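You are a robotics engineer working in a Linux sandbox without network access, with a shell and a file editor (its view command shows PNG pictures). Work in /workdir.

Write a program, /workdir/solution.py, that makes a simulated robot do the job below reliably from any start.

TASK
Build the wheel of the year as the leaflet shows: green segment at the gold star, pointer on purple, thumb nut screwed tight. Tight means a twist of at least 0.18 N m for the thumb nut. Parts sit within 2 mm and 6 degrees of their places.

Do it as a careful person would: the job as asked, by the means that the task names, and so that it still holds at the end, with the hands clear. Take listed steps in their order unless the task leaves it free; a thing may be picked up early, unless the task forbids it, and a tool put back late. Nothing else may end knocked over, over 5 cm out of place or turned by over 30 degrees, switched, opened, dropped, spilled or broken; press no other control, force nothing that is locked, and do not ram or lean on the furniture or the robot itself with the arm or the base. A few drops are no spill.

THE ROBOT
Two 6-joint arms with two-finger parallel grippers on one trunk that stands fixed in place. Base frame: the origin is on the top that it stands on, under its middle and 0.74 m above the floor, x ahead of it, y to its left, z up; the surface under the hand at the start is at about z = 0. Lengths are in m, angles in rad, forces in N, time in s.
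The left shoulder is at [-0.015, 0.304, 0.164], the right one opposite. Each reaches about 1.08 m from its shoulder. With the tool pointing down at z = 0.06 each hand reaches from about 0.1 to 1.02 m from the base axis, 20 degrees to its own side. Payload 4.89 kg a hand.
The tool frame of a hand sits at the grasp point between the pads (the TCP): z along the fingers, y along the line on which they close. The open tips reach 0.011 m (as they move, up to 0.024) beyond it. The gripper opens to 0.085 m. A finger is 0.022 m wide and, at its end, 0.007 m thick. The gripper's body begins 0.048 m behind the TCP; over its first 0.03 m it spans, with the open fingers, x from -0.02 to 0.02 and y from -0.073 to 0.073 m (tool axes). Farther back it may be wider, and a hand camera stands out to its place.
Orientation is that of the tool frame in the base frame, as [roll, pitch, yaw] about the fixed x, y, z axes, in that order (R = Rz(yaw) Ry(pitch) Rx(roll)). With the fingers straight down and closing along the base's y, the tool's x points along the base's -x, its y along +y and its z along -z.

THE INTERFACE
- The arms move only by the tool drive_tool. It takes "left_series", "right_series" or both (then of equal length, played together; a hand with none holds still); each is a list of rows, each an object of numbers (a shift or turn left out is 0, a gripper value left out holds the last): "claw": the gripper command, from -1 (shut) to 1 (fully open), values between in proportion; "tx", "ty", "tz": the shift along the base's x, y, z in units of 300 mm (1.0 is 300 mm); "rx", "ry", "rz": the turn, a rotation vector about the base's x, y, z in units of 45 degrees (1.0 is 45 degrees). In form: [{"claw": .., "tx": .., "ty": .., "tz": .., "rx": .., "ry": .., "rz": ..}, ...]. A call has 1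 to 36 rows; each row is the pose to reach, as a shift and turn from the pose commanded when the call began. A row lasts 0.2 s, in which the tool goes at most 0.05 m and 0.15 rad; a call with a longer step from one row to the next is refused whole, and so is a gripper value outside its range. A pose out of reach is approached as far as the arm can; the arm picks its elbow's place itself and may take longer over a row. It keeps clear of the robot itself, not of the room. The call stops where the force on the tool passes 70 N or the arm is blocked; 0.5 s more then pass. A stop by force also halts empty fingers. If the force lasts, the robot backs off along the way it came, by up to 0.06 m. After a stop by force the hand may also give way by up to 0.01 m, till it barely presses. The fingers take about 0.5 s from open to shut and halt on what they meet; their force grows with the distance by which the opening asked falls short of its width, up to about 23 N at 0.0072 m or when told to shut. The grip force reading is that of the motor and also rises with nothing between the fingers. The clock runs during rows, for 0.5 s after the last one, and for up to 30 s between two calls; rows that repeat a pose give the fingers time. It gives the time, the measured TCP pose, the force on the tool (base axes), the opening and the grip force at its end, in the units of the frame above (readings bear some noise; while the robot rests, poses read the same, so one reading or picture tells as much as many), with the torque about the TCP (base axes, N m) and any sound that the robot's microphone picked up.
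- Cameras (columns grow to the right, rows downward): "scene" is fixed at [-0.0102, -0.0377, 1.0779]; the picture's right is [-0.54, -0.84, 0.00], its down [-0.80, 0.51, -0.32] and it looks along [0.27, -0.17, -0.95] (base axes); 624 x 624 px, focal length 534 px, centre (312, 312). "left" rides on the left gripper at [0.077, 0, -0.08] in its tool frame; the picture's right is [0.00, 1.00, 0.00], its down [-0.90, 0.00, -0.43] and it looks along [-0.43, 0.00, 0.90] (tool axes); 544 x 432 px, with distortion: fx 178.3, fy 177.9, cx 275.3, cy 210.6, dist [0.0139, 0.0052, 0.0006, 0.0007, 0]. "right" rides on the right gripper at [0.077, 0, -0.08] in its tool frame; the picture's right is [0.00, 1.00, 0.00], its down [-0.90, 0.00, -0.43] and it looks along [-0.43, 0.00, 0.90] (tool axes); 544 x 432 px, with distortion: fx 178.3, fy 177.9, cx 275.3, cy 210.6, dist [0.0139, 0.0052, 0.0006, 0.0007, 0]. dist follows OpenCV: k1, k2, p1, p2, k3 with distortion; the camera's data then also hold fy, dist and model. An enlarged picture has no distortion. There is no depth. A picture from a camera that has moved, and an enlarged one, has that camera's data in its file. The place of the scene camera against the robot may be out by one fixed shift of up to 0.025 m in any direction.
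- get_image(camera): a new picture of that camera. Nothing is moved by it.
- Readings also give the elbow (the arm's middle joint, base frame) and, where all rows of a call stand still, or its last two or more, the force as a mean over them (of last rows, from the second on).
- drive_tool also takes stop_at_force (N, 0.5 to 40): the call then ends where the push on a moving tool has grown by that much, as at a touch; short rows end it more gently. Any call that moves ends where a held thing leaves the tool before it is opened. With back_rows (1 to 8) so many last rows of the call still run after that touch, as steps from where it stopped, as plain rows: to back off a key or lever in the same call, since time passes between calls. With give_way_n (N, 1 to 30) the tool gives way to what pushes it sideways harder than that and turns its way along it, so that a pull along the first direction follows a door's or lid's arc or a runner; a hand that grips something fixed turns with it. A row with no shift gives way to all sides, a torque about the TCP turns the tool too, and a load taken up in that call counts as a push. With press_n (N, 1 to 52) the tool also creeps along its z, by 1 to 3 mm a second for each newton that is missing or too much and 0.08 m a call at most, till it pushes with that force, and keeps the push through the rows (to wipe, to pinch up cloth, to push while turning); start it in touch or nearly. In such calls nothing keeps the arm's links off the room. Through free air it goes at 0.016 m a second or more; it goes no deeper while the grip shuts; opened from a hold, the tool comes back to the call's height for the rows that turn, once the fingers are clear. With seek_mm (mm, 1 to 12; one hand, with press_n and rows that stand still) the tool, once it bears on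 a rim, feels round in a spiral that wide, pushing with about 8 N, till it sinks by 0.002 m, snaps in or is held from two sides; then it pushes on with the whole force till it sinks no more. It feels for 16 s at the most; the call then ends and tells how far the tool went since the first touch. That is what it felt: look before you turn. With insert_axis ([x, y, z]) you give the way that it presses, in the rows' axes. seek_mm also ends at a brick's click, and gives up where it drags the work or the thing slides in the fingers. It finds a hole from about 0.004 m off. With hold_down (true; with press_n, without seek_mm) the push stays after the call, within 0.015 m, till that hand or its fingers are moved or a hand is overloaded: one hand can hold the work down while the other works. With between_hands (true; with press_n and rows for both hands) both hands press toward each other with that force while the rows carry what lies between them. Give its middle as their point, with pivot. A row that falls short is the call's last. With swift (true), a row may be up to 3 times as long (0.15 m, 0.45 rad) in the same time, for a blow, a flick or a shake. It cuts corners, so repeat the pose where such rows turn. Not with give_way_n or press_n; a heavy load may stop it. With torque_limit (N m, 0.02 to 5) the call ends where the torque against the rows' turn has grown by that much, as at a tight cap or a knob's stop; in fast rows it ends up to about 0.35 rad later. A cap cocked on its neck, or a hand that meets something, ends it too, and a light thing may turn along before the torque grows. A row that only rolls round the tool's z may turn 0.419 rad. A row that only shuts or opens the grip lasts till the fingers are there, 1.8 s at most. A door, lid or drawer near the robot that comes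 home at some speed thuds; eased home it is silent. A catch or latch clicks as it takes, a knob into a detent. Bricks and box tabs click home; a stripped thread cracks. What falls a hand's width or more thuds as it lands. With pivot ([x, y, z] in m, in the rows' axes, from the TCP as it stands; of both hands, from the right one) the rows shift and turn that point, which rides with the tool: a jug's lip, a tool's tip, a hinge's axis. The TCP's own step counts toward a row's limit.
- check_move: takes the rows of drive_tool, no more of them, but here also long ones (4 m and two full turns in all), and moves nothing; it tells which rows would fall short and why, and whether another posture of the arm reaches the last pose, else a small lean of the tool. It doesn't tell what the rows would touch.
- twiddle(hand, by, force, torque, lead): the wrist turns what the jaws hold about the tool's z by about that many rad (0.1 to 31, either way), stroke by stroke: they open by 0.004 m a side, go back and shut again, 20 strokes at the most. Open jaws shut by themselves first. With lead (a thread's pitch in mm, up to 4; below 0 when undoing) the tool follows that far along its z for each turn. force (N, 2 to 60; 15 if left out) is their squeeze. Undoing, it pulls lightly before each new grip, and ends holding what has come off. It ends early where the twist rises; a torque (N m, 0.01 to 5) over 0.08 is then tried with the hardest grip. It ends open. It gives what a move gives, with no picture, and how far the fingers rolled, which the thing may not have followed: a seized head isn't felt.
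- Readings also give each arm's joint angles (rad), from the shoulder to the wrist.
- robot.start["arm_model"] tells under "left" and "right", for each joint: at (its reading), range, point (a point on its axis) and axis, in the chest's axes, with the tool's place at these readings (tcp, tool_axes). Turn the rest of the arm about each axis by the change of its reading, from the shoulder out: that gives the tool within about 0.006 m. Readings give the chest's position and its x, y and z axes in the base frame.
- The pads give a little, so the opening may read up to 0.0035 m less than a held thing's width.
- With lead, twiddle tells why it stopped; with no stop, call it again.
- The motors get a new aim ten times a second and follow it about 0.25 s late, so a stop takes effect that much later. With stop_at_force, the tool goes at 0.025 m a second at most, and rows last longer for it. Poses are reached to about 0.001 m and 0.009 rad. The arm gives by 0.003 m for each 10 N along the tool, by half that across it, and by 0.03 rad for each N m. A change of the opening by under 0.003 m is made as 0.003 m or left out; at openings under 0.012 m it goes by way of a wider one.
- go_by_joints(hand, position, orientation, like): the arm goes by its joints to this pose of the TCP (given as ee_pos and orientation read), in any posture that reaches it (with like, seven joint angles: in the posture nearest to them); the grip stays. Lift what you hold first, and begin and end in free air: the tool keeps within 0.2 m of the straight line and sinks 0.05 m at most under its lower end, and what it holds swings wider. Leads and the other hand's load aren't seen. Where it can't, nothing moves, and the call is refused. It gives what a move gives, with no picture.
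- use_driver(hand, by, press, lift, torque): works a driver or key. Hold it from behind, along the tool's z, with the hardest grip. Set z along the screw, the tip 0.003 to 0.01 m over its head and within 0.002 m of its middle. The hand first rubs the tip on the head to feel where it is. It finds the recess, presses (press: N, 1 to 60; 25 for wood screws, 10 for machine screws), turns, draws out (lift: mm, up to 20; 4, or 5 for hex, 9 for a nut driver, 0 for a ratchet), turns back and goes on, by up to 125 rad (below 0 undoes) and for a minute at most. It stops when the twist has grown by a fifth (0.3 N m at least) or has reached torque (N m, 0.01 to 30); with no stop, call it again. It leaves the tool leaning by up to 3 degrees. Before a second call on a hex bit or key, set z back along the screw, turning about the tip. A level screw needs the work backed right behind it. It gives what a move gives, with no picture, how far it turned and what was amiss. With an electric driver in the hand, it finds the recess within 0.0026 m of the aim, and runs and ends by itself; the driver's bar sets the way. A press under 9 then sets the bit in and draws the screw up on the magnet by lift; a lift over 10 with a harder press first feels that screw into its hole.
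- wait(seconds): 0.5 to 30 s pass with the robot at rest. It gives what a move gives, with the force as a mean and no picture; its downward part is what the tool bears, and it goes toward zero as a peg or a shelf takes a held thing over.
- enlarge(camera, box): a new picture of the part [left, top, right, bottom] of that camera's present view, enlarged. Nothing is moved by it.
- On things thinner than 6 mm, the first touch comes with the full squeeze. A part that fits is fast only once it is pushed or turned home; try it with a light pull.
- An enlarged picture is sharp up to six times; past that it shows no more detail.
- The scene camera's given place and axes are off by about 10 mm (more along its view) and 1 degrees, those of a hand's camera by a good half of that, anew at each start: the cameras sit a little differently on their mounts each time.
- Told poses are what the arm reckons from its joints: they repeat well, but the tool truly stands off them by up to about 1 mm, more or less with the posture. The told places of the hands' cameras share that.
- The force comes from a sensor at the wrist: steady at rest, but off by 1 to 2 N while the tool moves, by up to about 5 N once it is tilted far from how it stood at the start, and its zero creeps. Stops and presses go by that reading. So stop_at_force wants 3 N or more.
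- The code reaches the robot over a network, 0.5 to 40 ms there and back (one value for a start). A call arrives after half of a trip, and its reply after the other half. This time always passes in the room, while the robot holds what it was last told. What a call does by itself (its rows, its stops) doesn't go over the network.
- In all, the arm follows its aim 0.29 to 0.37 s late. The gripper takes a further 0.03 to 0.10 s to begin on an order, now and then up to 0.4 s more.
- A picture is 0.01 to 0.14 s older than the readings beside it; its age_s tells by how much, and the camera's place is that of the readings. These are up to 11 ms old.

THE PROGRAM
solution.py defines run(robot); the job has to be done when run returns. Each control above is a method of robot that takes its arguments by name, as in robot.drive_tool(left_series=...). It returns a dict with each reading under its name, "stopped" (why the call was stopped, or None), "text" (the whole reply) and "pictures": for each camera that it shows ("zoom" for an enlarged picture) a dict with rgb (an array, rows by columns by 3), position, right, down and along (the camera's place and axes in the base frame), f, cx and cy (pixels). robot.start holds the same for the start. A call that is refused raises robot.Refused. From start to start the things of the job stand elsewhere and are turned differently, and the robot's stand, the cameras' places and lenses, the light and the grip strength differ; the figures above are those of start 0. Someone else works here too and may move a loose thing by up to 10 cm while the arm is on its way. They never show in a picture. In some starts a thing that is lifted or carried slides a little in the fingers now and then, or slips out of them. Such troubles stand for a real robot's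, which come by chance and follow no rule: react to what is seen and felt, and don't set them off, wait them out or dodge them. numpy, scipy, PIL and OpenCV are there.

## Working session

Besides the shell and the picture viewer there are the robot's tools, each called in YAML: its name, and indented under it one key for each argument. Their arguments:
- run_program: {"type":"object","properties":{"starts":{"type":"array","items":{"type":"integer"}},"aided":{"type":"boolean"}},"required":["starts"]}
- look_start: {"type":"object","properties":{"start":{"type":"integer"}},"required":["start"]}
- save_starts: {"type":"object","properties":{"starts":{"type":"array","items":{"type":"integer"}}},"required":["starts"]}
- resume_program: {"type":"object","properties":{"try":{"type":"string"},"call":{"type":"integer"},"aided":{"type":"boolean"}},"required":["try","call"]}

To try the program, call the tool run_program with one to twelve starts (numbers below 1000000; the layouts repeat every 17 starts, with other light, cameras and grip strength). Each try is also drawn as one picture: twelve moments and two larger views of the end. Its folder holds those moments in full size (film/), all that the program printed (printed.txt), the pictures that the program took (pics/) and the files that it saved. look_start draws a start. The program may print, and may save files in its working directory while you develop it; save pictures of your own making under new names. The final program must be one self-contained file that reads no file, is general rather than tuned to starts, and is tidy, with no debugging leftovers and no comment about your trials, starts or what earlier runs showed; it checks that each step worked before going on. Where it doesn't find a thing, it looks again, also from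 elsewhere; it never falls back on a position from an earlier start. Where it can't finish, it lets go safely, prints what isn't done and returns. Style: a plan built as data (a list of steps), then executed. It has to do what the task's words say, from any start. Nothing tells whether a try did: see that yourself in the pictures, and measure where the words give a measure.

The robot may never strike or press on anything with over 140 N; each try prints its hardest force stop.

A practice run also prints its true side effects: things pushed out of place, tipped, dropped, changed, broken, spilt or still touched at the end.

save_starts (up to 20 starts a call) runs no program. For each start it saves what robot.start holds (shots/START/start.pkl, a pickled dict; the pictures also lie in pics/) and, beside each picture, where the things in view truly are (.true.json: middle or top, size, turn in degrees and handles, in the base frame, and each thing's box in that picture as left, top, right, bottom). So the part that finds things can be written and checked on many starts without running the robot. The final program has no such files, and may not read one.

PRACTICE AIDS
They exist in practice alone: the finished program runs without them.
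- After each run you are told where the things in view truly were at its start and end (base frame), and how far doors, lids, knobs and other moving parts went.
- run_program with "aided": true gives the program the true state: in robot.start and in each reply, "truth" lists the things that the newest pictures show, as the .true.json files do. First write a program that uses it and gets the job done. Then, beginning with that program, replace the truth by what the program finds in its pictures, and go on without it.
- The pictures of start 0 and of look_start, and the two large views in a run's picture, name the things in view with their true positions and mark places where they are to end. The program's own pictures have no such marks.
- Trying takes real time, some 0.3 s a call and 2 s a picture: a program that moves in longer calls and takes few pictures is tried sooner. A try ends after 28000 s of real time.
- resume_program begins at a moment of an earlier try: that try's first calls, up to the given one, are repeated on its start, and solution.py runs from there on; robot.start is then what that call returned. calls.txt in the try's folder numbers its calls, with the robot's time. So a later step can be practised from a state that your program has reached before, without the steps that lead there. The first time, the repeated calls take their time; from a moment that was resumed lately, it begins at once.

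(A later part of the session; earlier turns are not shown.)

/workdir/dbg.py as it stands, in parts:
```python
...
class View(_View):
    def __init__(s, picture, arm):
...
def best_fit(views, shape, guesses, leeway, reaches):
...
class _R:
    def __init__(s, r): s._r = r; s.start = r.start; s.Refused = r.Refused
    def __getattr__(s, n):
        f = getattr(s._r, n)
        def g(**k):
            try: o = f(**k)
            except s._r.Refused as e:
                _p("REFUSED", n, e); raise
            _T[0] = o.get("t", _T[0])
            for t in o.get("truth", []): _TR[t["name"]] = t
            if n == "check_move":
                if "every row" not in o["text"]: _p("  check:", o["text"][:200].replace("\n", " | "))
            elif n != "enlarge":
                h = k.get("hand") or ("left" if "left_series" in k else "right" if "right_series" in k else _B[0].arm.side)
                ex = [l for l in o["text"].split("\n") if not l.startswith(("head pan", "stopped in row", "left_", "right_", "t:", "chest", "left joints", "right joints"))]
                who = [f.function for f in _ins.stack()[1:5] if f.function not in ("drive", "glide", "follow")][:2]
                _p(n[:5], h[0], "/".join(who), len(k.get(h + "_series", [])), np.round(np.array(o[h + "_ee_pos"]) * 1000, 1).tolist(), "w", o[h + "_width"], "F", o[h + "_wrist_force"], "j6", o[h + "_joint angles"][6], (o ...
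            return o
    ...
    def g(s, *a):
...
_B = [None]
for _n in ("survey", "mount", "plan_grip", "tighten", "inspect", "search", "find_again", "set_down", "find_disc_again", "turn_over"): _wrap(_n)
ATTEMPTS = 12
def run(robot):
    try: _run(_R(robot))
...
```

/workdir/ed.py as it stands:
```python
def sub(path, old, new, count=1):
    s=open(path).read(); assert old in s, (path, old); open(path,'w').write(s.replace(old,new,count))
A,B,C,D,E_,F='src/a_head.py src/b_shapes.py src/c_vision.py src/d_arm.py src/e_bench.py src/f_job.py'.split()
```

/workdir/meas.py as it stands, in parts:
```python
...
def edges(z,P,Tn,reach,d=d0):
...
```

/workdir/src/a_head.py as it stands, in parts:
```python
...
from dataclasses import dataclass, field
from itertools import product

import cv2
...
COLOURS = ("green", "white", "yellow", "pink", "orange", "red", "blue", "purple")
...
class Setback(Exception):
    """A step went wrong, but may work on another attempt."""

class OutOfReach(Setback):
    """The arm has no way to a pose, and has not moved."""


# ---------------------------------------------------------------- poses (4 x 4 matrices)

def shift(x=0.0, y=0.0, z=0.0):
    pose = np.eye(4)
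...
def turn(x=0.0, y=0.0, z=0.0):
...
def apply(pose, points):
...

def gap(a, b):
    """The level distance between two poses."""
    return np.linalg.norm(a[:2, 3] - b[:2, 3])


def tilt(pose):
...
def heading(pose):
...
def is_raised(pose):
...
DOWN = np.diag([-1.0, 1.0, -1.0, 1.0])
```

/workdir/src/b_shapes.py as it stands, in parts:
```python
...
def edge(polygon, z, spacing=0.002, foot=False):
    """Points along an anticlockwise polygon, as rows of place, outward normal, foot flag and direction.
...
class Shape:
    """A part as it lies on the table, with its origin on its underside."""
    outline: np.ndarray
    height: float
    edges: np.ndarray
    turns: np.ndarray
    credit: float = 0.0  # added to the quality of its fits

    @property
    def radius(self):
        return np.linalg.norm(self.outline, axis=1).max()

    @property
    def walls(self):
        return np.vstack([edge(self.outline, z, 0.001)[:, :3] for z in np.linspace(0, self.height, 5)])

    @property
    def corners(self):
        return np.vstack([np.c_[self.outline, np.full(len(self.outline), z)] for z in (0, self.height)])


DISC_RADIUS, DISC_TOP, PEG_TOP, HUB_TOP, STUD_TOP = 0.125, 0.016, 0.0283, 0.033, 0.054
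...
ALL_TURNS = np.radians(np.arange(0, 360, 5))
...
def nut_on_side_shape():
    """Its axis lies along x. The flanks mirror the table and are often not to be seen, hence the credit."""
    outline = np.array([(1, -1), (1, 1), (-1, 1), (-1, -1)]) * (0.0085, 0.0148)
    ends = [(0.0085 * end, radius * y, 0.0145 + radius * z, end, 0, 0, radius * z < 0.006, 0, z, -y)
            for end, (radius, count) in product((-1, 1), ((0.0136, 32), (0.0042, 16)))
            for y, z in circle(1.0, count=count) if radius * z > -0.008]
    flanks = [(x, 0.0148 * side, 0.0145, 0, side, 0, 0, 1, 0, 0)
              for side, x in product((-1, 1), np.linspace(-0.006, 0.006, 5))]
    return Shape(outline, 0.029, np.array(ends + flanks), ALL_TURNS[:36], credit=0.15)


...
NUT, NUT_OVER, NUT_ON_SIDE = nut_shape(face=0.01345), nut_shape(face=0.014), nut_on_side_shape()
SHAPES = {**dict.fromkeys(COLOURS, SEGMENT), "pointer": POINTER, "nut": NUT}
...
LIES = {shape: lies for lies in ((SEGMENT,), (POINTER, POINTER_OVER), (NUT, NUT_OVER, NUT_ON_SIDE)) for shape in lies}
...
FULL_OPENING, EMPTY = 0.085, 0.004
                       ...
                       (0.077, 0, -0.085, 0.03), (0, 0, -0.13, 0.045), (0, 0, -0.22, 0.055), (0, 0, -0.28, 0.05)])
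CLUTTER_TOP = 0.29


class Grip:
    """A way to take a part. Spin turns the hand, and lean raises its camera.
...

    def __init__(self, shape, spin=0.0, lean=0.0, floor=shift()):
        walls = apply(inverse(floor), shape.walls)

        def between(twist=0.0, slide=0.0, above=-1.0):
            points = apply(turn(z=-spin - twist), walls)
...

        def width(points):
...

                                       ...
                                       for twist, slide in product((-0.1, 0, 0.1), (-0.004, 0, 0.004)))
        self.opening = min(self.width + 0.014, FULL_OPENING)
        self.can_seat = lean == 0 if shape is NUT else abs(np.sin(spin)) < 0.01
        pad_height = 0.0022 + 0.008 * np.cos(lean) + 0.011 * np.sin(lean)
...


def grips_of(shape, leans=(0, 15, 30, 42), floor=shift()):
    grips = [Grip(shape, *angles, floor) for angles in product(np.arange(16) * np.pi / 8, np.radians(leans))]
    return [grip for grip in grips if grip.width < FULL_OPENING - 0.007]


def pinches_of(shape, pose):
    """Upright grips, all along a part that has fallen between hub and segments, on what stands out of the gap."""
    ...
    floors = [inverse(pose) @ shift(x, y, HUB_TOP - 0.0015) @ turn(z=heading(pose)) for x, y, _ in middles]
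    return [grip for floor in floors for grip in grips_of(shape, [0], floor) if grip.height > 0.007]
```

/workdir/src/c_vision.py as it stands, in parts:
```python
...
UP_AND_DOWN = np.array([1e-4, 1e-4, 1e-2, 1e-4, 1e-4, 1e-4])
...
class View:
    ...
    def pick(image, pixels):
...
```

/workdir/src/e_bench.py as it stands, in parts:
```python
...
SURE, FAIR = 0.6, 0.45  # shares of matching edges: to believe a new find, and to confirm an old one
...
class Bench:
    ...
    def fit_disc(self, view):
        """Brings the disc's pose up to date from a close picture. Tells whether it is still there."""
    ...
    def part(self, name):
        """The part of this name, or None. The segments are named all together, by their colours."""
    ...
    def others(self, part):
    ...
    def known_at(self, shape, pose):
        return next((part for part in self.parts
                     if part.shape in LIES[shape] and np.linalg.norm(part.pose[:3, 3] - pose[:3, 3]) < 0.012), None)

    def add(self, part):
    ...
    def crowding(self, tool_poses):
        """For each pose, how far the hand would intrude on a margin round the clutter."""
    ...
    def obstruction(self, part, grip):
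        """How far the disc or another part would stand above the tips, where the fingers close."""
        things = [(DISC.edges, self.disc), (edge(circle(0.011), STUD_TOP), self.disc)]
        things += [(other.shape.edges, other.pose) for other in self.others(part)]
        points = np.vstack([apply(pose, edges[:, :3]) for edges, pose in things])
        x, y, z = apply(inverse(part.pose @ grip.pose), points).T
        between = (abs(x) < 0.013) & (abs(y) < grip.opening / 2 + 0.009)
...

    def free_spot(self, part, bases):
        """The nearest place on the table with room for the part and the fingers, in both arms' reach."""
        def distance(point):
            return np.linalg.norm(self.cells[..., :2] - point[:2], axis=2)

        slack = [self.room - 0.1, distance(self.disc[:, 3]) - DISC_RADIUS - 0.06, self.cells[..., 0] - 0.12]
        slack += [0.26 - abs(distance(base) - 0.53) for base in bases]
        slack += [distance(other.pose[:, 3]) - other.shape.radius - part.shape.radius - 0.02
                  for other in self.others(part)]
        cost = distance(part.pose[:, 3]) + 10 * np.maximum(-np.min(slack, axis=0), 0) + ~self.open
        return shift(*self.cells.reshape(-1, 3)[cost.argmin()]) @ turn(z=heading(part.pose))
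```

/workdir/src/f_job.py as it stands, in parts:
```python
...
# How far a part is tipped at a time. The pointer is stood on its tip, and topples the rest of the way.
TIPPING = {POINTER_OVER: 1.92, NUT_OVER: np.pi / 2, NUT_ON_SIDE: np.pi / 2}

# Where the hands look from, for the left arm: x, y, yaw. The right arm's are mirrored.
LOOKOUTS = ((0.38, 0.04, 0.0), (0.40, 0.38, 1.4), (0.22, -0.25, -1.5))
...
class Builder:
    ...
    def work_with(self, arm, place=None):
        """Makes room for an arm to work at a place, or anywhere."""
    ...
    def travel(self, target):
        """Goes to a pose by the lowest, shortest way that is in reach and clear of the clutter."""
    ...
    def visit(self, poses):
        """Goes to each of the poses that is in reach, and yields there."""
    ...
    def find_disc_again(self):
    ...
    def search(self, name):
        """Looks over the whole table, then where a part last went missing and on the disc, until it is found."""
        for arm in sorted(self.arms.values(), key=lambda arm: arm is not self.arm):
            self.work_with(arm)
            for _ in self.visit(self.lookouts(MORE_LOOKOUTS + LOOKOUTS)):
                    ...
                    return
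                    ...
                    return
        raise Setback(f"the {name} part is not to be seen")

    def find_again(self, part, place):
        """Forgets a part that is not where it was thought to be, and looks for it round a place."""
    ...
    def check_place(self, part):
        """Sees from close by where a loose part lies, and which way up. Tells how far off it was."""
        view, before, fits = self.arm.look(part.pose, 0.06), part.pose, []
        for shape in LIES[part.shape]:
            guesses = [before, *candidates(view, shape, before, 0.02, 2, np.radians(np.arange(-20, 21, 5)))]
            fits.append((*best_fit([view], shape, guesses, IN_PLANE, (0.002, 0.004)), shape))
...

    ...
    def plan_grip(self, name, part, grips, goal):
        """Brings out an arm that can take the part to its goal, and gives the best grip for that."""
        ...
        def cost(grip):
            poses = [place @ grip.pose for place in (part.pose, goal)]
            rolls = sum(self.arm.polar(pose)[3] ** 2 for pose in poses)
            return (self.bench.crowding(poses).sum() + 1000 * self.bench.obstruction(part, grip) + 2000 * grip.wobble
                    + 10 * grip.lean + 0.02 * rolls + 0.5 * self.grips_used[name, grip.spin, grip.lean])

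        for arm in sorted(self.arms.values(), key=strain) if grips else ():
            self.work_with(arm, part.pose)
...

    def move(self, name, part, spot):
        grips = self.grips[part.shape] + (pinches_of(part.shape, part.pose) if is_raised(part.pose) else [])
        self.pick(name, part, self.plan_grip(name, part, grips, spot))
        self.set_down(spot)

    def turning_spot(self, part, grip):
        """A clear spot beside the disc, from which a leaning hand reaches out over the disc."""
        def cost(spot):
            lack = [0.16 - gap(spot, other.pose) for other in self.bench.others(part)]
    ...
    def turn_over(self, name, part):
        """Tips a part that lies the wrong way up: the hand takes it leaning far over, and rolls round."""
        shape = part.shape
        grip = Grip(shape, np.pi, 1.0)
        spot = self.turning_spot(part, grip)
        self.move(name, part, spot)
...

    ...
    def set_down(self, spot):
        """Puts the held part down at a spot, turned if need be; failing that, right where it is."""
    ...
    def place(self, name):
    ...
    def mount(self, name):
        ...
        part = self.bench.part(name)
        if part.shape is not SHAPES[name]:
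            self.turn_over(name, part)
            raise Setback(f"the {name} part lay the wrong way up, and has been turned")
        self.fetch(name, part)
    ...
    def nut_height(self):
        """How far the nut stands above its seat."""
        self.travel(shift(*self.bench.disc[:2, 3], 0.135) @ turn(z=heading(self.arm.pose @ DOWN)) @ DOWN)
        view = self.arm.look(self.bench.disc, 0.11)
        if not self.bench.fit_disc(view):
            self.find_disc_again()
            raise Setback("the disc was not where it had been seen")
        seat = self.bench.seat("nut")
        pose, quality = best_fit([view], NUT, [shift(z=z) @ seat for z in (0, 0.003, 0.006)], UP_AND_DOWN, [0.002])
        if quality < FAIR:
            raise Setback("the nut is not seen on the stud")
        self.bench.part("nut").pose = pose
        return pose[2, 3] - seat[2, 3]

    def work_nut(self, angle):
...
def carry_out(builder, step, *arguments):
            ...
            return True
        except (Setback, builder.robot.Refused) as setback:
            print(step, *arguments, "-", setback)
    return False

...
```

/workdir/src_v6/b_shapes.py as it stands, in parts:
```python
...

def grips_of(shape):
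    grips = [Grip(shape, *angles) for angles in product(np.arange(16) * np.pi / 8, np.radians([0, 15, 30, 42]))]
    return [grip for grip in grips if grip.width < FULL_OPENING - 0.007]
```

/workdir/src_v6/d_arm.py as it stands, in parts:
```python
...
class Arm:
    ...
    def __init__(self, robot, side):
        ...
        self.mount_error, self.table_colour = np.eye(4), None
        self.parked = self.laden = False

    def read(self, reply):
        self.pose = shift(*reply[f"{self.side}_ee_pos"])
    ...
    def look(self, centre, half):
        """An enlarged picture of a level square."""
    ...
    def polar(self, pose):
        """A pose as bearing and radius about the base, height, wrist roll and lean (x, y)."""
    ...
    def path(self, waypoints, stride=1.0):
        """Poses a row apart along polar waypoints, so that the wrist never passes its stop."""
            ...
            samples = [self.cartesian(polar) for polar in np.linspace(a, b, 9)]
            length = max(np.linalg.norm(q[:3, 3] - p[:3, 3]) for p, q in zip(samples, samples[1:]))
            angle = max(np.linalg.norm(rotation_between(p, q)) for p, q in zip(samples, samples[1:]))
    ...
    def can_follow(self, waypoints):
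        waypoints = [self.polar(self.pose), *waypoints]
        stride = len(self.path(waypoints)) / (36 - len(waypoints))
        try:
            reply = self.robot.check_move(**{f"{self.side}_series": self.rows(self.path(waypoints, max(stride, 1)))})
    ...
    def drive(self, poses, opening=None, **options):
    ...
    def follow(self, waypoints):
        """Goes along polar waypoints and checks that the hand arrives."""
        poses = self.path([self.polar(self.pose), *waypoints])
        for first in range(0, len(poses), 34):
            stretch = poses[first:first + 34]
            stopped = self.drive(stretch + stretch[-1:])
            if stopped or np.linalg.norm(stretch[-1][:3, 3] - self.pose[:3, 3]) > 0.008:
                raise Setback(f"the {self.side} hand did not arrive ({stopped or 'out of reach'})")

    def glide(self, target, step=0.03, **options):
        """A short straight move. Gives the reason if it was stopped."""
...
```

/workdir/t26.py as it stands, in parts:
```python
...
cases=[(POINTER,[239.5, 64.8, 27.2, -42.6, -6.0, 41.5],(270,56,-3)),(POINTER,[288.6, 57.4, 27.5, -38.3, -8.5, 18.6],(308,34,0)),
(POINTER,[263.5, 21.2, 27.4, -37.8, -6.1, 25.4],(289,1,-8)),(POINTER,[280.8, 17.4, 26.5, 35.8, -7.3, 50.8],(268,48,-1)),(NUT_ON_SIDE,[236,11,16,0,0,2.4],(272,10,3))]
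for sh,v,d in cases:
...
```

```bash
cd /workdir && grep -l "is not to be seen" runs/01*/printed.txt runs/02[0-2]*/printed.txt 2>/dev/null; grep -c "did not arrive" runs/0[12]*/log.txt | grep -v ":0"; python3 - <<'E'
from ed import *
sub(A,'''class OutOfReach(Setback):
    """The arm has no way to a pose, and has not moved."""
''','''class OutOfReach(Setback):
    """The arm has no way to a pose."""


class Impasse(Exception):
    """A step went wrong, and another attempt would not help."""
''')
# shapes: a round profile for the nut on its side
sub(B,'''    credit: float = 0.0  # added to the quality of its fits
''','''    credit: float = 0.0        # added to the quality of its fits
    profile: tuple = (1,) * 5  # the share of its width along y that it has, from foot to top
''')
sub(B,'''    @property
    def walls(self):
        return np.vstack([edge(self.outline, z, 0.001)[:, :3] for z in np.linspace(0, self.height, 5)])
''','''    @cached_property
    def walls(self):
        levels = zip(np.linspace(0, self.height, len(self.profile)), self.profile)
        return np.vstack([edge(self.outline, z, 0.001)[:, :3] * (1, share, 1) for z, share in levels])
''')
sub(A,"from itertools import product\n","from functools import cached_property\nfrom itertools import product\n")
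sub(B,'''    return Shape(outline, 0.029, np.array(ends + flanks), ALL_TURNS[:36], credit=0.15)
''','''    profile = tuple(np.sqrt(1 - np.linspace(-1, 1, 9) ** 2))
    return Shape(outline, 0.029, np.array(ends + flanks), ALL_TURNS[:36], 0.15, profile)
''')
sub(B,'''        self.opening = min(self.width + 0.014, FULL_OPENING)
''','''        self.opening = min(self.width + play, FULL_OPENING)
''')
sub(B,"def __init__(self, shape, spin=0.0, lean=0.0, floor=shift()):","def __init__(self, shape, spin=0.0, lean=0.0, floor=shift(), play=0.014):")
sub(B,'''def grips_of(shape, leans=(0, 15, 30, 42), floor=shift()):
    grips = [Grip(shape, *angles, floor) for angles in product(np.arange(16) * np.pi / 8, np.radians(leans))]
''','''def grips_of(shape):
    grips = [Grip(shape, *angles) for angles in product(SPINS, np.radians([0, 15, 30, 42]))]
''')
sub(B,'''    return [grip for floor in floors for grip in grips_of(shape, [0], floor) if grip.height > 0.007]
''','''    grips = [Grip(shape, spin, 0.0, floor, play=0.008) for spin, floor in product(SPINS, floors)]
    # To lay a steeper part level, the hand would have to roll into the table.
    return [grip for grip in grips if grip.height > 0.007 and grip.opening < FULL_OPENING and tilt(pose) < 0.95]
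''')
sub(B,"CLUTTER_TOP = 0.29\n","CLUTTER_TOP = 0.29\nSPINS = np.arange(16) * np.pi / 8\n")
# arm: back off, and never go there again
sub(D,'''        self.parked = self.laden = False
''','''        self.parked = self.laden = False
        self.blocked_at = []
''')
sub(D,'''        stride = len(self.path(waypoints)) / (36 - len(waypoints))
''','''        poses = self.path(waypoints)
        if any(distance(pose, place) < 0.025 for pose, place in product(poses[1:], self.blocked_at)):
            return False
        stride = len(poses) / (36 - len(waypoints))
''')
sub(D,'''        """Goes along polar waypoints and checks that the hand arrives."""
        poses = self.path([self.polar(self.pose), *waypoints])
        for first in range(0, len(poses), 34):
            stretch = poses[first:first + 34]
            stopped = self.drive(stretch + stretch[-1:])
            if stopped or np.linalg.norm(stretch[-1][:3, 3] - self.pose[:3, 3]) > 0.008:
                raise Setback(f"the {self.side} hand did not arrive ({stopped or 'out of reach'})")
''','''        """Goes along polar waypoints. If the hand does not arrive, it backs off and shuns that place."""
        poses = [self.pose, *self.path([self.polar(self.pose), *waypoints])]
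        for first in range(1, len(poses), 34):
            stretch = poses[first:first + 34]
            if self.drive(stretch + stretch[-1:]) or distance(stretch[-1], self.pose) > 0.008:
                self.blocked_at.append(self.pose)
                reached = np.argmin([distance(pose, self.pose) for pose in poses])
                for pose in poses[:reached][:-4:-1]:
                    self.glide(pose)
                raise OutOfReach(f"the {self.side} hand was held up on its way")
''')
sub(D,"length = max(np.linalg.norm(q[:3, 3] - p[:3, 3]) for p, q in zip(samples, samples[1:]))","length = max(distance(p, q) for p, q in zip(samples, samples[1:]))")
sub(A,'''def gap(a, b):''','''def distance(a, b):
    return np.linalg.norm(a[:3, 3] - b[:3, 3])


def gap(a, b):''')
# bench
sub(E_,'''        return next((part for part in self.parts
                     if part.shape in LIES[shape] and np.linalg.norm(part.pose[:3, 3] - pose[:3, 3]) < 0.012), None)
''','''        alike = [part for part in self.parts if part.shape in LIES[shape]]
        return next((part for part in alike if distance(part.pose, pose) < 0.012), None)
''')
sub(E_,'''        things += [(other.shape.edges, other.pose) for other in self.others(part)]
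        points = np.vstack([apply(pose, edges[:, :3]) for edges, pose in things])
''','''        things += [(other.shape.edges[:, :3] * (share, share, 1), other.pose)
                   for other, share in product(self.others(part), (1, 0.66, 0.33))]
        points = np.vstack([apply(pose, edges[:, :3]) for edges, pose in things])
''')
sub(E_,'''        def distance(point):
            return np.linalg.norm(self.cells[..., :2] - point[:2], axis=2)

        slack = [self.room - 0.1, distance(self.disc[:, 3]) - DISC_RADIUS - 0.06, self.cells[..., 0] - 0.12]
        slack += [0.26 - abs(distance(base) - 0.53) for base in bases]
        slack += [distance(other.pose[:, 3]) - other.shape.radius - part.shape.radius - 0.02
                  for other in self.others(part)]
        cost = distance(part.pose[:, 3]) + 10 * np.maximum(-np.min(slack, axis=0), 0) + ~self.open
''','''        def away(point):
            return np.linalg.norm(self.cells[..., :2] - point[:2], axis=2)

        margin = part.shape.radius + 0.02
        slack = [self.room - 0.1, self.cells[..., 0] - 0.12, away(self.disc[:, 3]) - DISC_RADIUS - max(margin, 0.06)]
        slack += [0.26 - abs(away(base) - 0.53) for base in bases]
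        slack += [away(other.pose[:, 3]) - other.shape.radius - margin for other in self.others(part)]
        cost = away(part.pose[:, 3]) + 10 * np.maximum(-np.min(slack, axis=0), 0) + ~self.open
''')
# job
sub(F,'''        for arm in sorted(self.arms.values(), key=lambda arm: arm is not self.arm):
            self.work_with(arm)''','''        for arm in 2 * sorted(self.arms.values(), key=lambda arm: arm is not self.arm):
            self.work_with(arm)''')
sub(F,'''        raise Setback(f"the {name} part is not to be seen")''','''        raise Impasse(f"the {name} part is not to be seen")''')
sub(F,'''        for shape in LIES[part.shape]:
            guesses''','''        for shape in [part.shape] if is_raised(before) else LIES[part.shape]:
            guesses''')
sub(F,'''"""Sees from close by where a loose part lies, and which way up. Tells how far off it was."""''','''"""Sees from close by where a loose part lies and, on the table, which way up. Tells how far off it was."""''')
sub(F,'''            rolls = sum(self.arm.polar(pose)[3] ** 2 for pose in poses)
            return (self.bench.crowding(poses).sum() + 1000 * self.bench.obstruction(part, grip) + 2000 * grip.wobble
                    + 10 * grip.lean + 0.02 * rolls + 0.5 * self.grips_used[name, grip.spin, grip.lean])
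''','''            rolls = sum(self.arm.polar(pose)[3] ** 2 for pose in poses)
            risk = 0.5 + 1000 * self.bench.obstruction(part, grip) + 2000 * grip.wobble
            uses = 1 + self.grips_used[name, grip.spin, grip.lean]
            return self.bench.crowding(poses).sum() + risk * uses + 10 * grip.lean + 0.02 * rolls
''')
sub(F,'''    def move(self, name, part, spot):
        grips = self.grips[part.shape] + (pinches_of(part.shape, part.pose) if is_raised(part.pose) else [])
        self.pick(name, part, self.plan_grip(name, part, grips, spot))
        self.set_down(spot)

    def turning_spot(self, part, grip):
        """A clear spot beside the disc, from which a leaning hand reaches out over the disc."""
''','''    def move(self, name, part, spot, more_grips=()):
        self.pick(name, part, self.plan_grip(name, part, [*self.grips[part.shape], *more_grips], spot))
        self.set_down(spot)

    def lift_off(self, name, part):
        """Takes a part off the wheel that it has fallen on. Only on the table is it plain which way up it lies."""
        spot = self.turning_spot(part, Grip(part.shape, *TURNING_GRIP))
        self.move(name, part, spot, pinches_of(part.shape, part.pose))
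        self.find_again(part, spot)

    def turning_spot(self, part, grip):
        """A clear spot beside the disc, from which a leaning hand reaches out over the disc."""
''')
sub(F,"        grip = Grip(shape, np.pi, 1.0)\n","        grip = Grip(shape, *TURNING_GRIP)\n")
sub(F,'''NUT_ON_SIDE: np.pi / 2}
''','''NUT_ON_SIDE: np.pi / 2}
TURNING_GRIP = (np.pi, 1.0)  # spin and lean
''')
sub(F,'''        if part.shape is not SHAPES[name]:
            self.turn_over(name, part)
''','''        if name not in COLOURS and is_raised(part.pose):
            self.lift_off(name, part)
            raise Setback(f"the {name} part lay on the wheel, and has been taken off")
        if part.shape is not SHAPES[name]:
            self.turn_over(name, part)
''')
sub(F,'''        self.travel(shift(*self.bench.disc[:2, 3], 0.135) @ turn(z=heading(self.arm.pose @ DOWN)) @ DOWN)
        view = self.arm.look(self.bench.disc, 0.11)
        if not self.bench.fit_disc(view):
            self.find_disc_again()
            raise Setback("the disc was not where it had been seen")
        seat = self.bench.seat("nut")
        pose, quality = best_fit([view], NUT, [shift(z=z) @ seat for z in (0, 0.003, 0.006)], UP_AND_DOWN, [0.002])
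        if quality < FAIR:
            raise Setback("the nut is not seen on the stud")
        self.bench.part("nut").pose = pose
        return pose[2, 3] - seat[2, 3]
''','''        above = shift(*self.bench.disc[:2, 3], 0.135) @ turn(z=heading(self.arm.pose @ DOWN))
        for _ in self.visit(above @ turn(z=spin) @ DOWN for spin in (0, 1, -1, 2, -2)):
            view = self.arm.look(self.bench.disc, 0.11)
            if not self.bench.fit_disc(view):
                self.find_disc_again()
                raise Setback("the disc was not where it had been seen")
            seat = self.bench.seat("nut")
            pose, quality = best_fit([view], NUT, [shift(z=z) @ seat for z in (0, 0.003, 0.006)], UP_AND_DOWN, [0.002])
            if quality > FAIR:
                self.bench.part("nut").pose = pose
                return pose[2, 3] - seat[2, 3]
        raise Impasse("the nut is not seen on the stud")
''')
sub(F,'''        except (Setback, builder.robot.Refused) as setback:
            print(step, *arguments, "-", setback)
''','''        except (Setback, Impasse, builder.robot.Refused) as trouble:
            print(step, *arguments, "-", trouble)
            if isinstance(trouble, Impasse):
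                break
''')
# dev harness: cap on real time
sub('dbg.py','''        def g(**k):
            try: o = f(**k)''','''        def g(**k):
            if _tm.time() - _t0 > CAP: raise SystemExit("dev time cap")
            try: o = f(**k)''')
sub('dbg.py',"ATTEMPTS = 12\n","CAP = 2700\n")
sub('dbg.py','"find_disc_again", "turn_over")','"find_disc_again", "turn_over", "lift_off")')
E
cat >> t26.py <<'E'
E
sed -i 's/(NUT_ON_SIDE,\[236,11,16,0,0,2.4\],(272,10,3))\]/(NUT_ON_SIDE,[236,11,16,0,0,2.4],(272,10,3)),(NUT_ON_SIDE,[281.9, 59.8, 15.9, 0.0, -0.0, 23.2],(313,82,7)),(NUT_ON_SIDE,[305.0, 45.1, 16, 0.0, -0.0, 98.9],(313,82,7)),(POINTER,[243.2, 60.5, 39.3, -49.0, 16.7, 67.7],(257,47,2)),(NUT,[284.7, 48.1, 28.0, -28.2, 23.4, -1.7],(313,82,7))]/' t26.py; python3 t26.py
```

```text
runs/010_start26/printed.txt
runs/014_start19/printed.txt
runs/014_start23/printed.txt
runs/010_start26/log.txt:2
runs/011_start22/log.txt:1
runs/023_start75/log.txt:66
grips 0.20972490310668945
62 0.03888702392578125
   pinch 6.9 obs 0.0 wob 3.5 w 15.9 h 12.3 [ 62.18 -14.01  20.23  42.76   4.41   4.07]
   pinch 6.9 obs 0.0 wob 3.5 w 15.9 h 12.3 [  62.18  -14.01   20.23  -42.76   -4.41 -175.93]
   pinch 12.3 obs 0.0 wob 6.2 w 20.2 h 12.3 [ 60.81 -16.42  18.02 -39.15 -19.28 166.75]
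   pinch 12.3 obs 0.0 wob 6.2 w 20.2 h 12.3 [ 60.81 -16.42  18.02  39.15  19.28 -13.25]
   pinch 14.4 obs 0.0 wob 7.2 w 20.8 h 12.3 [ 60.76 -11.5   22.51  41.81 -10.83  20.69]
   pinch 14.4 obs 0.0 wob 7.2 w 20.8 h 12.3 [  60.76  -11.5    22.51  -41.81   10.83 -159.31]
   normal 34.7 obs 29.2 wob 1.4 w 37.3 h 10.0 [  3.88  -0.6   27.    -0.    15.   -22.5 ]
   normal 34.9 obs 26.9 wob 1.4 w 37.3 h 10.0 [  7.16  -1.95  27.39   0.    30.   -22.5 ]
62 0.03943014144897461
   pinch 3.4 obs 0.0 wob 1.7 w 15.9 h 14.8 [ 62.61 -10.84  18.73  38.61   6.66   5.29]
   pinch 3.4 obs 0.0 wob 1.7 w 15.9 h 14.8 [  62.61  -10.84   18.73  -38.61   -6.66 -174.71]
   pinch 6.1 obs 0.0 wob 3.0 w 21.7 h 14.9 [ 47.91 -12.    20.35  38.61   6.66   5.29]
   pinch 6.1 obs 0.0 wob 3.0 w 21.7 h 14.9 [  47.91  -12.     20.35  -38.61   -6.66 -174.71]
   pinch 8.4 obs 0.0 wob 4.2 w 20.0 h 14.8 [ 61.21 -13.55  16.69 -34.24 -20.14 166.72]
   pinch 8.4 obs 0.0 wob 4.2 w 20.0 h 14.8 [ 61.21 -13.55  16.69  34.24  20.14 -13.28]
   normal 28.6 obs 20.5 wob 1.4 w 37.3 h 10.0 [  7.16  -1.95  27.39   0.    30.   -22.5 ]
   normal 29.9 obs 24.4 wob 1.4 w 37.3 h 10.0 [  3.88  -0.6   27.    -0.    15.   -22.5 ]
62 0.03891253471374512
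   pinch 6.8 obs 0.0 wob 3.4 w 15.9 h 12.7 [ 62.15 -12.33  20.9   37.96   4.82   3.75]
   pinch 6.8 obs 0.0 wob 3.4 w 15.9 h 12.7 [  62.15  -12.33   20.9   -37.96   -4.82 -176.25]
   pinch 9.7 obs 0.0 wob 4.8 w 21.6 h 13.3 [ 47.3  -13.18  21.99  37.96   4.82   3.75]
   pinch 9.7 obs 0.0 wob 4.8 w 21.6 h 13.3 [  47.3   -13.18   21.99  -37.96   -4.82 -176.25]
   pinch 10.4 obs 0.0 wob 5.2 w 28.1 h 13.5 [ 46.01 -15.4   19.93  34.21  18.19 -14.77]
   pinch 10.4 obs 0.0 wob 5.2 w 28.1 h 13.5 [ 46.01 -15.4   19.93 -34.21 -18.19 165.23]
   normal 30.0 obs 27.4 wob 0.0 w 35.5 h 10.0 [ 3.87  0.   27.2   0.   15.    0.  ]
   normal 30.1 obs 24.7 wob 1.4 w 37.3 h 10.0 [  3.88  -0.6   27.    -0.    15.   -22.5 ]
62 0.03781533241271973
   pinch 6.8 obs 0.0 wob 3.4 w 15.9 h 12.9 [ 62.52  11.49  20.92 -36.02   5.92  -4.29]
   pinch 6.8 obs 0.0 wob 3.4 w 15.9 h 12.9 [ 62.52  11.49  20.92  36.02  -5.92 175.71]
   pinch 11.1 obs 0.0 wob 5.5 w 19.9 h 12.9 [ 61.09  14.3   18.96 -31.91  18.61  14.78]
   pinch 11.1 obs 0.0 wob 5.5 w 19.9 h 12.9 [  61.09   14.3    18.96   31.91  -18.61 -165.22]
   pinch 11.7 obs 0.0 wob 5.8 w 21.7 h 13.1 [ 47.73  12.47  22.29 -36.02   5.92  -4.29]
   pinch 11.7 obs 0.0 wob 5.8 w 21.7 h 13.1 [ 47.73  12.47  22.29  36.02  -5.92 175.71]
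   normal 28.2 obs 22.8 wob 1.4 w 37.3 h 10.0 [ 3.88  0.6  27.    0.   15.   22.5 ]
   normal 29.1 obs 29.1 wob 0.0 w 35.5 h 10.0 [ 0.    0.   25.14  0.    0.    0.  ]
16 0.00898289680480957
   pinch 7.9 obs 0.0 wob 4.0 w 29.6 h 13.5 [ 0.   -0.   41.21  0.    0.    0.  ]
   pinch 7.9 obs 0.0 wob 4.0 w 29.6 h 13.5 [  0.    -0.    41.21   0.     0.   180.  ]
   pinch 8.6 obs 0.0 wob 4.3 w 33.5 h 13.5 [ 0.   -0.   40.85  0.    0.   22.5 ]
   pinch 8.6 obs 0.0 wob 4.3 w 33.5 h 13.5 [  0.    -0.    40.85   0.     0.   157.5 ]
   pinch 8.6 obs 0.0 wob 4.3 w 33.5 h 13.5 [  0.    -0.    40.85   0.     0.   -22.5 ]
   pinch 8.6 obs 0.0 wob 4.3 w 33.5 h 13.5 [   0.     -0.     40.85    0.      0.   -157.5 ]
   normal 14.8 obs 14.8 wob 0.0 w 29.6 h 29.0 [ 0.    0.   25.71  0.    0.    0.  ]
   normal 14.8 obs 14.8 wob 0.0 w 29.6 h 29.0 [  0.     0.    25.71   0.     0.   180.  ]
16 0.008085966110229492
   pinch 6.8 obs 0.0 wob 3.4 w 32.3 h 13.4 [  -0.     -0.     41.07    0.      0.   -135.  ]
   pinch 6.8 obs 0.0 wob 3.4 w 32.3 h 13.4 [-0.   -0.   41.07  0.    0.   45.  ]
   pinch 7.9 obs 0.0 wob 4.0 w 29.6 h 13.4 [-0.    0.   41.31  0.    0.    0.  ]
   pinch 7.9 obs 0.0 wob 4.0 w 29.6 h 13.4 [ -0.     0.    41.31   0.     0.   180.  ]
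   pinch 8.6 obs 0.0 wob 4.3 w 33.5 h 13.4 [-0.   -0.   40.95  0.    0.   22.5 ]
   pinch 8.6 obs 0.0 wob 4.3 w 33.5 h 13.4 [ -0.     0.    40.95   0.     0.   157.5 ]
   normal 14.9 obs 14.9 wob 0.0 w 29.6 h 29.0 [ 0.    0.   25.71  0.    0.    0.  ]
   normal 14.9 obs 14.9 wob 0.0 w 29.6 h 29.0 [  0.     0.    25.71   0.     0.   180.  ]
16 0.008385658264160156
   pinch 6.8 obs 0.0 wob 3.4 w 32.3 h 13.5 [  0.    -0.    40.97   0.     0.   135.  ]
   pinch 6.8 obs 0.0 wob 3.4 w 32.3 h 13.5 [  0.    -0.    40.97   0.     0.   -45.  ]
   pinch 7.9 obs 0.0 wob 4.0 w 29.6 h 13.5 [ 0.    0.   41.21  0.    0.   -0.  ]
   pinch 7.9 obs 0.0 wob 4.0 w 29.6 h 13.5 [  0.     0.    41.21   0.     0.   180.  ]
   pinch 8.6 obs 0.0 wob 4.3 w 33.5 h 13.5 [  0.    -0.    40.85   0.     0.   -22.5 ]
   pinch 8.6 obs 0.0 wob 4.3 w 33.5 h 13.5 [  0.    -0.    40.85   0.     0.   157.5 ]
   normal 14.8 obs 14.8 wob 0.0 w 29.6 h 29.0 [ 0.    0.   25.71  0.    0.    0.  ]
   normal 14.8 obs 14.8 wob 0.0 w 29.6 h 29.0 [  0.     0.    25.71   0.     0.   180.  ]
58 0.03771352767944336
   pinch 24.9 obs 20.3 wob 2.3 w 35.7 h 27.9 [ -3.74 -10.86  13.35  44.85 -27.58   3.28]
   pinch 24.9 obs 20.3 wob 2.3 w 35.7 h 27.9 [  -3.74  -10.86   13.35  -44.85   27.58 -176.72]
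   pinch 28.7 obs 0.0 wob 14.3 w 20.5 h 13.0 [ 36.87 -20.6   22.59  50.22 -10.87 -12.76]
   pinch 28.7 obs 0.0 wob 14.3 w 20.5 h 13.0 [ 36.87 -20.6   22.59 -50.22  10.87 167.24]
   pinch 29.0 obs 0.0 wob 14.5 w 33.1 h 22.5 [ 22.21 -18.34  17.05  50.76   6.58 -27.03]
   pinch 29.0 obs 0.0 wob 14.5 w 33.1 h 22.5 [ 22.21 -18.34  17.05 -50.76  -6.58 152.97]
   normal 18.4 obs 1.9 wob 4.6 w 44.9 h 10.0 [  -3.08   -9.86   25.67    0.     42.   -135.  ]
   normal 19.4 obs 5.0 wob 4.6 w 44.9 h 10.0 [  -1.44   -8.23   26.47    0.     30.   -135.  ]
16 0.006867647171020508
   pinch 2.5 obs 0.0 wob 1.2 w 30.9 h 18.9 [  -8.83   -9.64   26.48   -6.11   35.57 -142.92]
   pinch 2.5 obs 0.0 wob 1.2 w 30.9 h 18.9 [ -8.83  -9.64  26.48   6.11 -35.57  37.08]
   pinch 3.3 obs 0.0 wob 1.7 w 31.6 h 18.9 [ -8.8   -9.61  26.42  -9.99 -34.79  64.68]
   pinch 3.3 obs 0.0 wob 1.7 w 31.6 h 18.9 [  -8.8    -9.61   26.42    9.99   34.79 -115.32]
   pinch 3.9 obs 0.0 wob 1.9 w 33.6 h 18.9 [ -8.72  -9.53  26.27  23.4   28.2  -90.  ]
   pinch 3.9 obs 0.0 wob 1.9 w 33.6 h 18.9 [ -8.72  -9.53  26.27 -23.4  -28.2   90.  ]
   normal 7.9 obs 2.6 wob 0.0 w 29.5 h 17.0 [  -5.49   -5.49   28.07    0.     30.   -135.  ]
   normal 8.8 obs 1.4 wob 0.0 w 29.5 h 17.0 [  -7.34   -7.34   27.04    0.     42.   -135.  ]
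```

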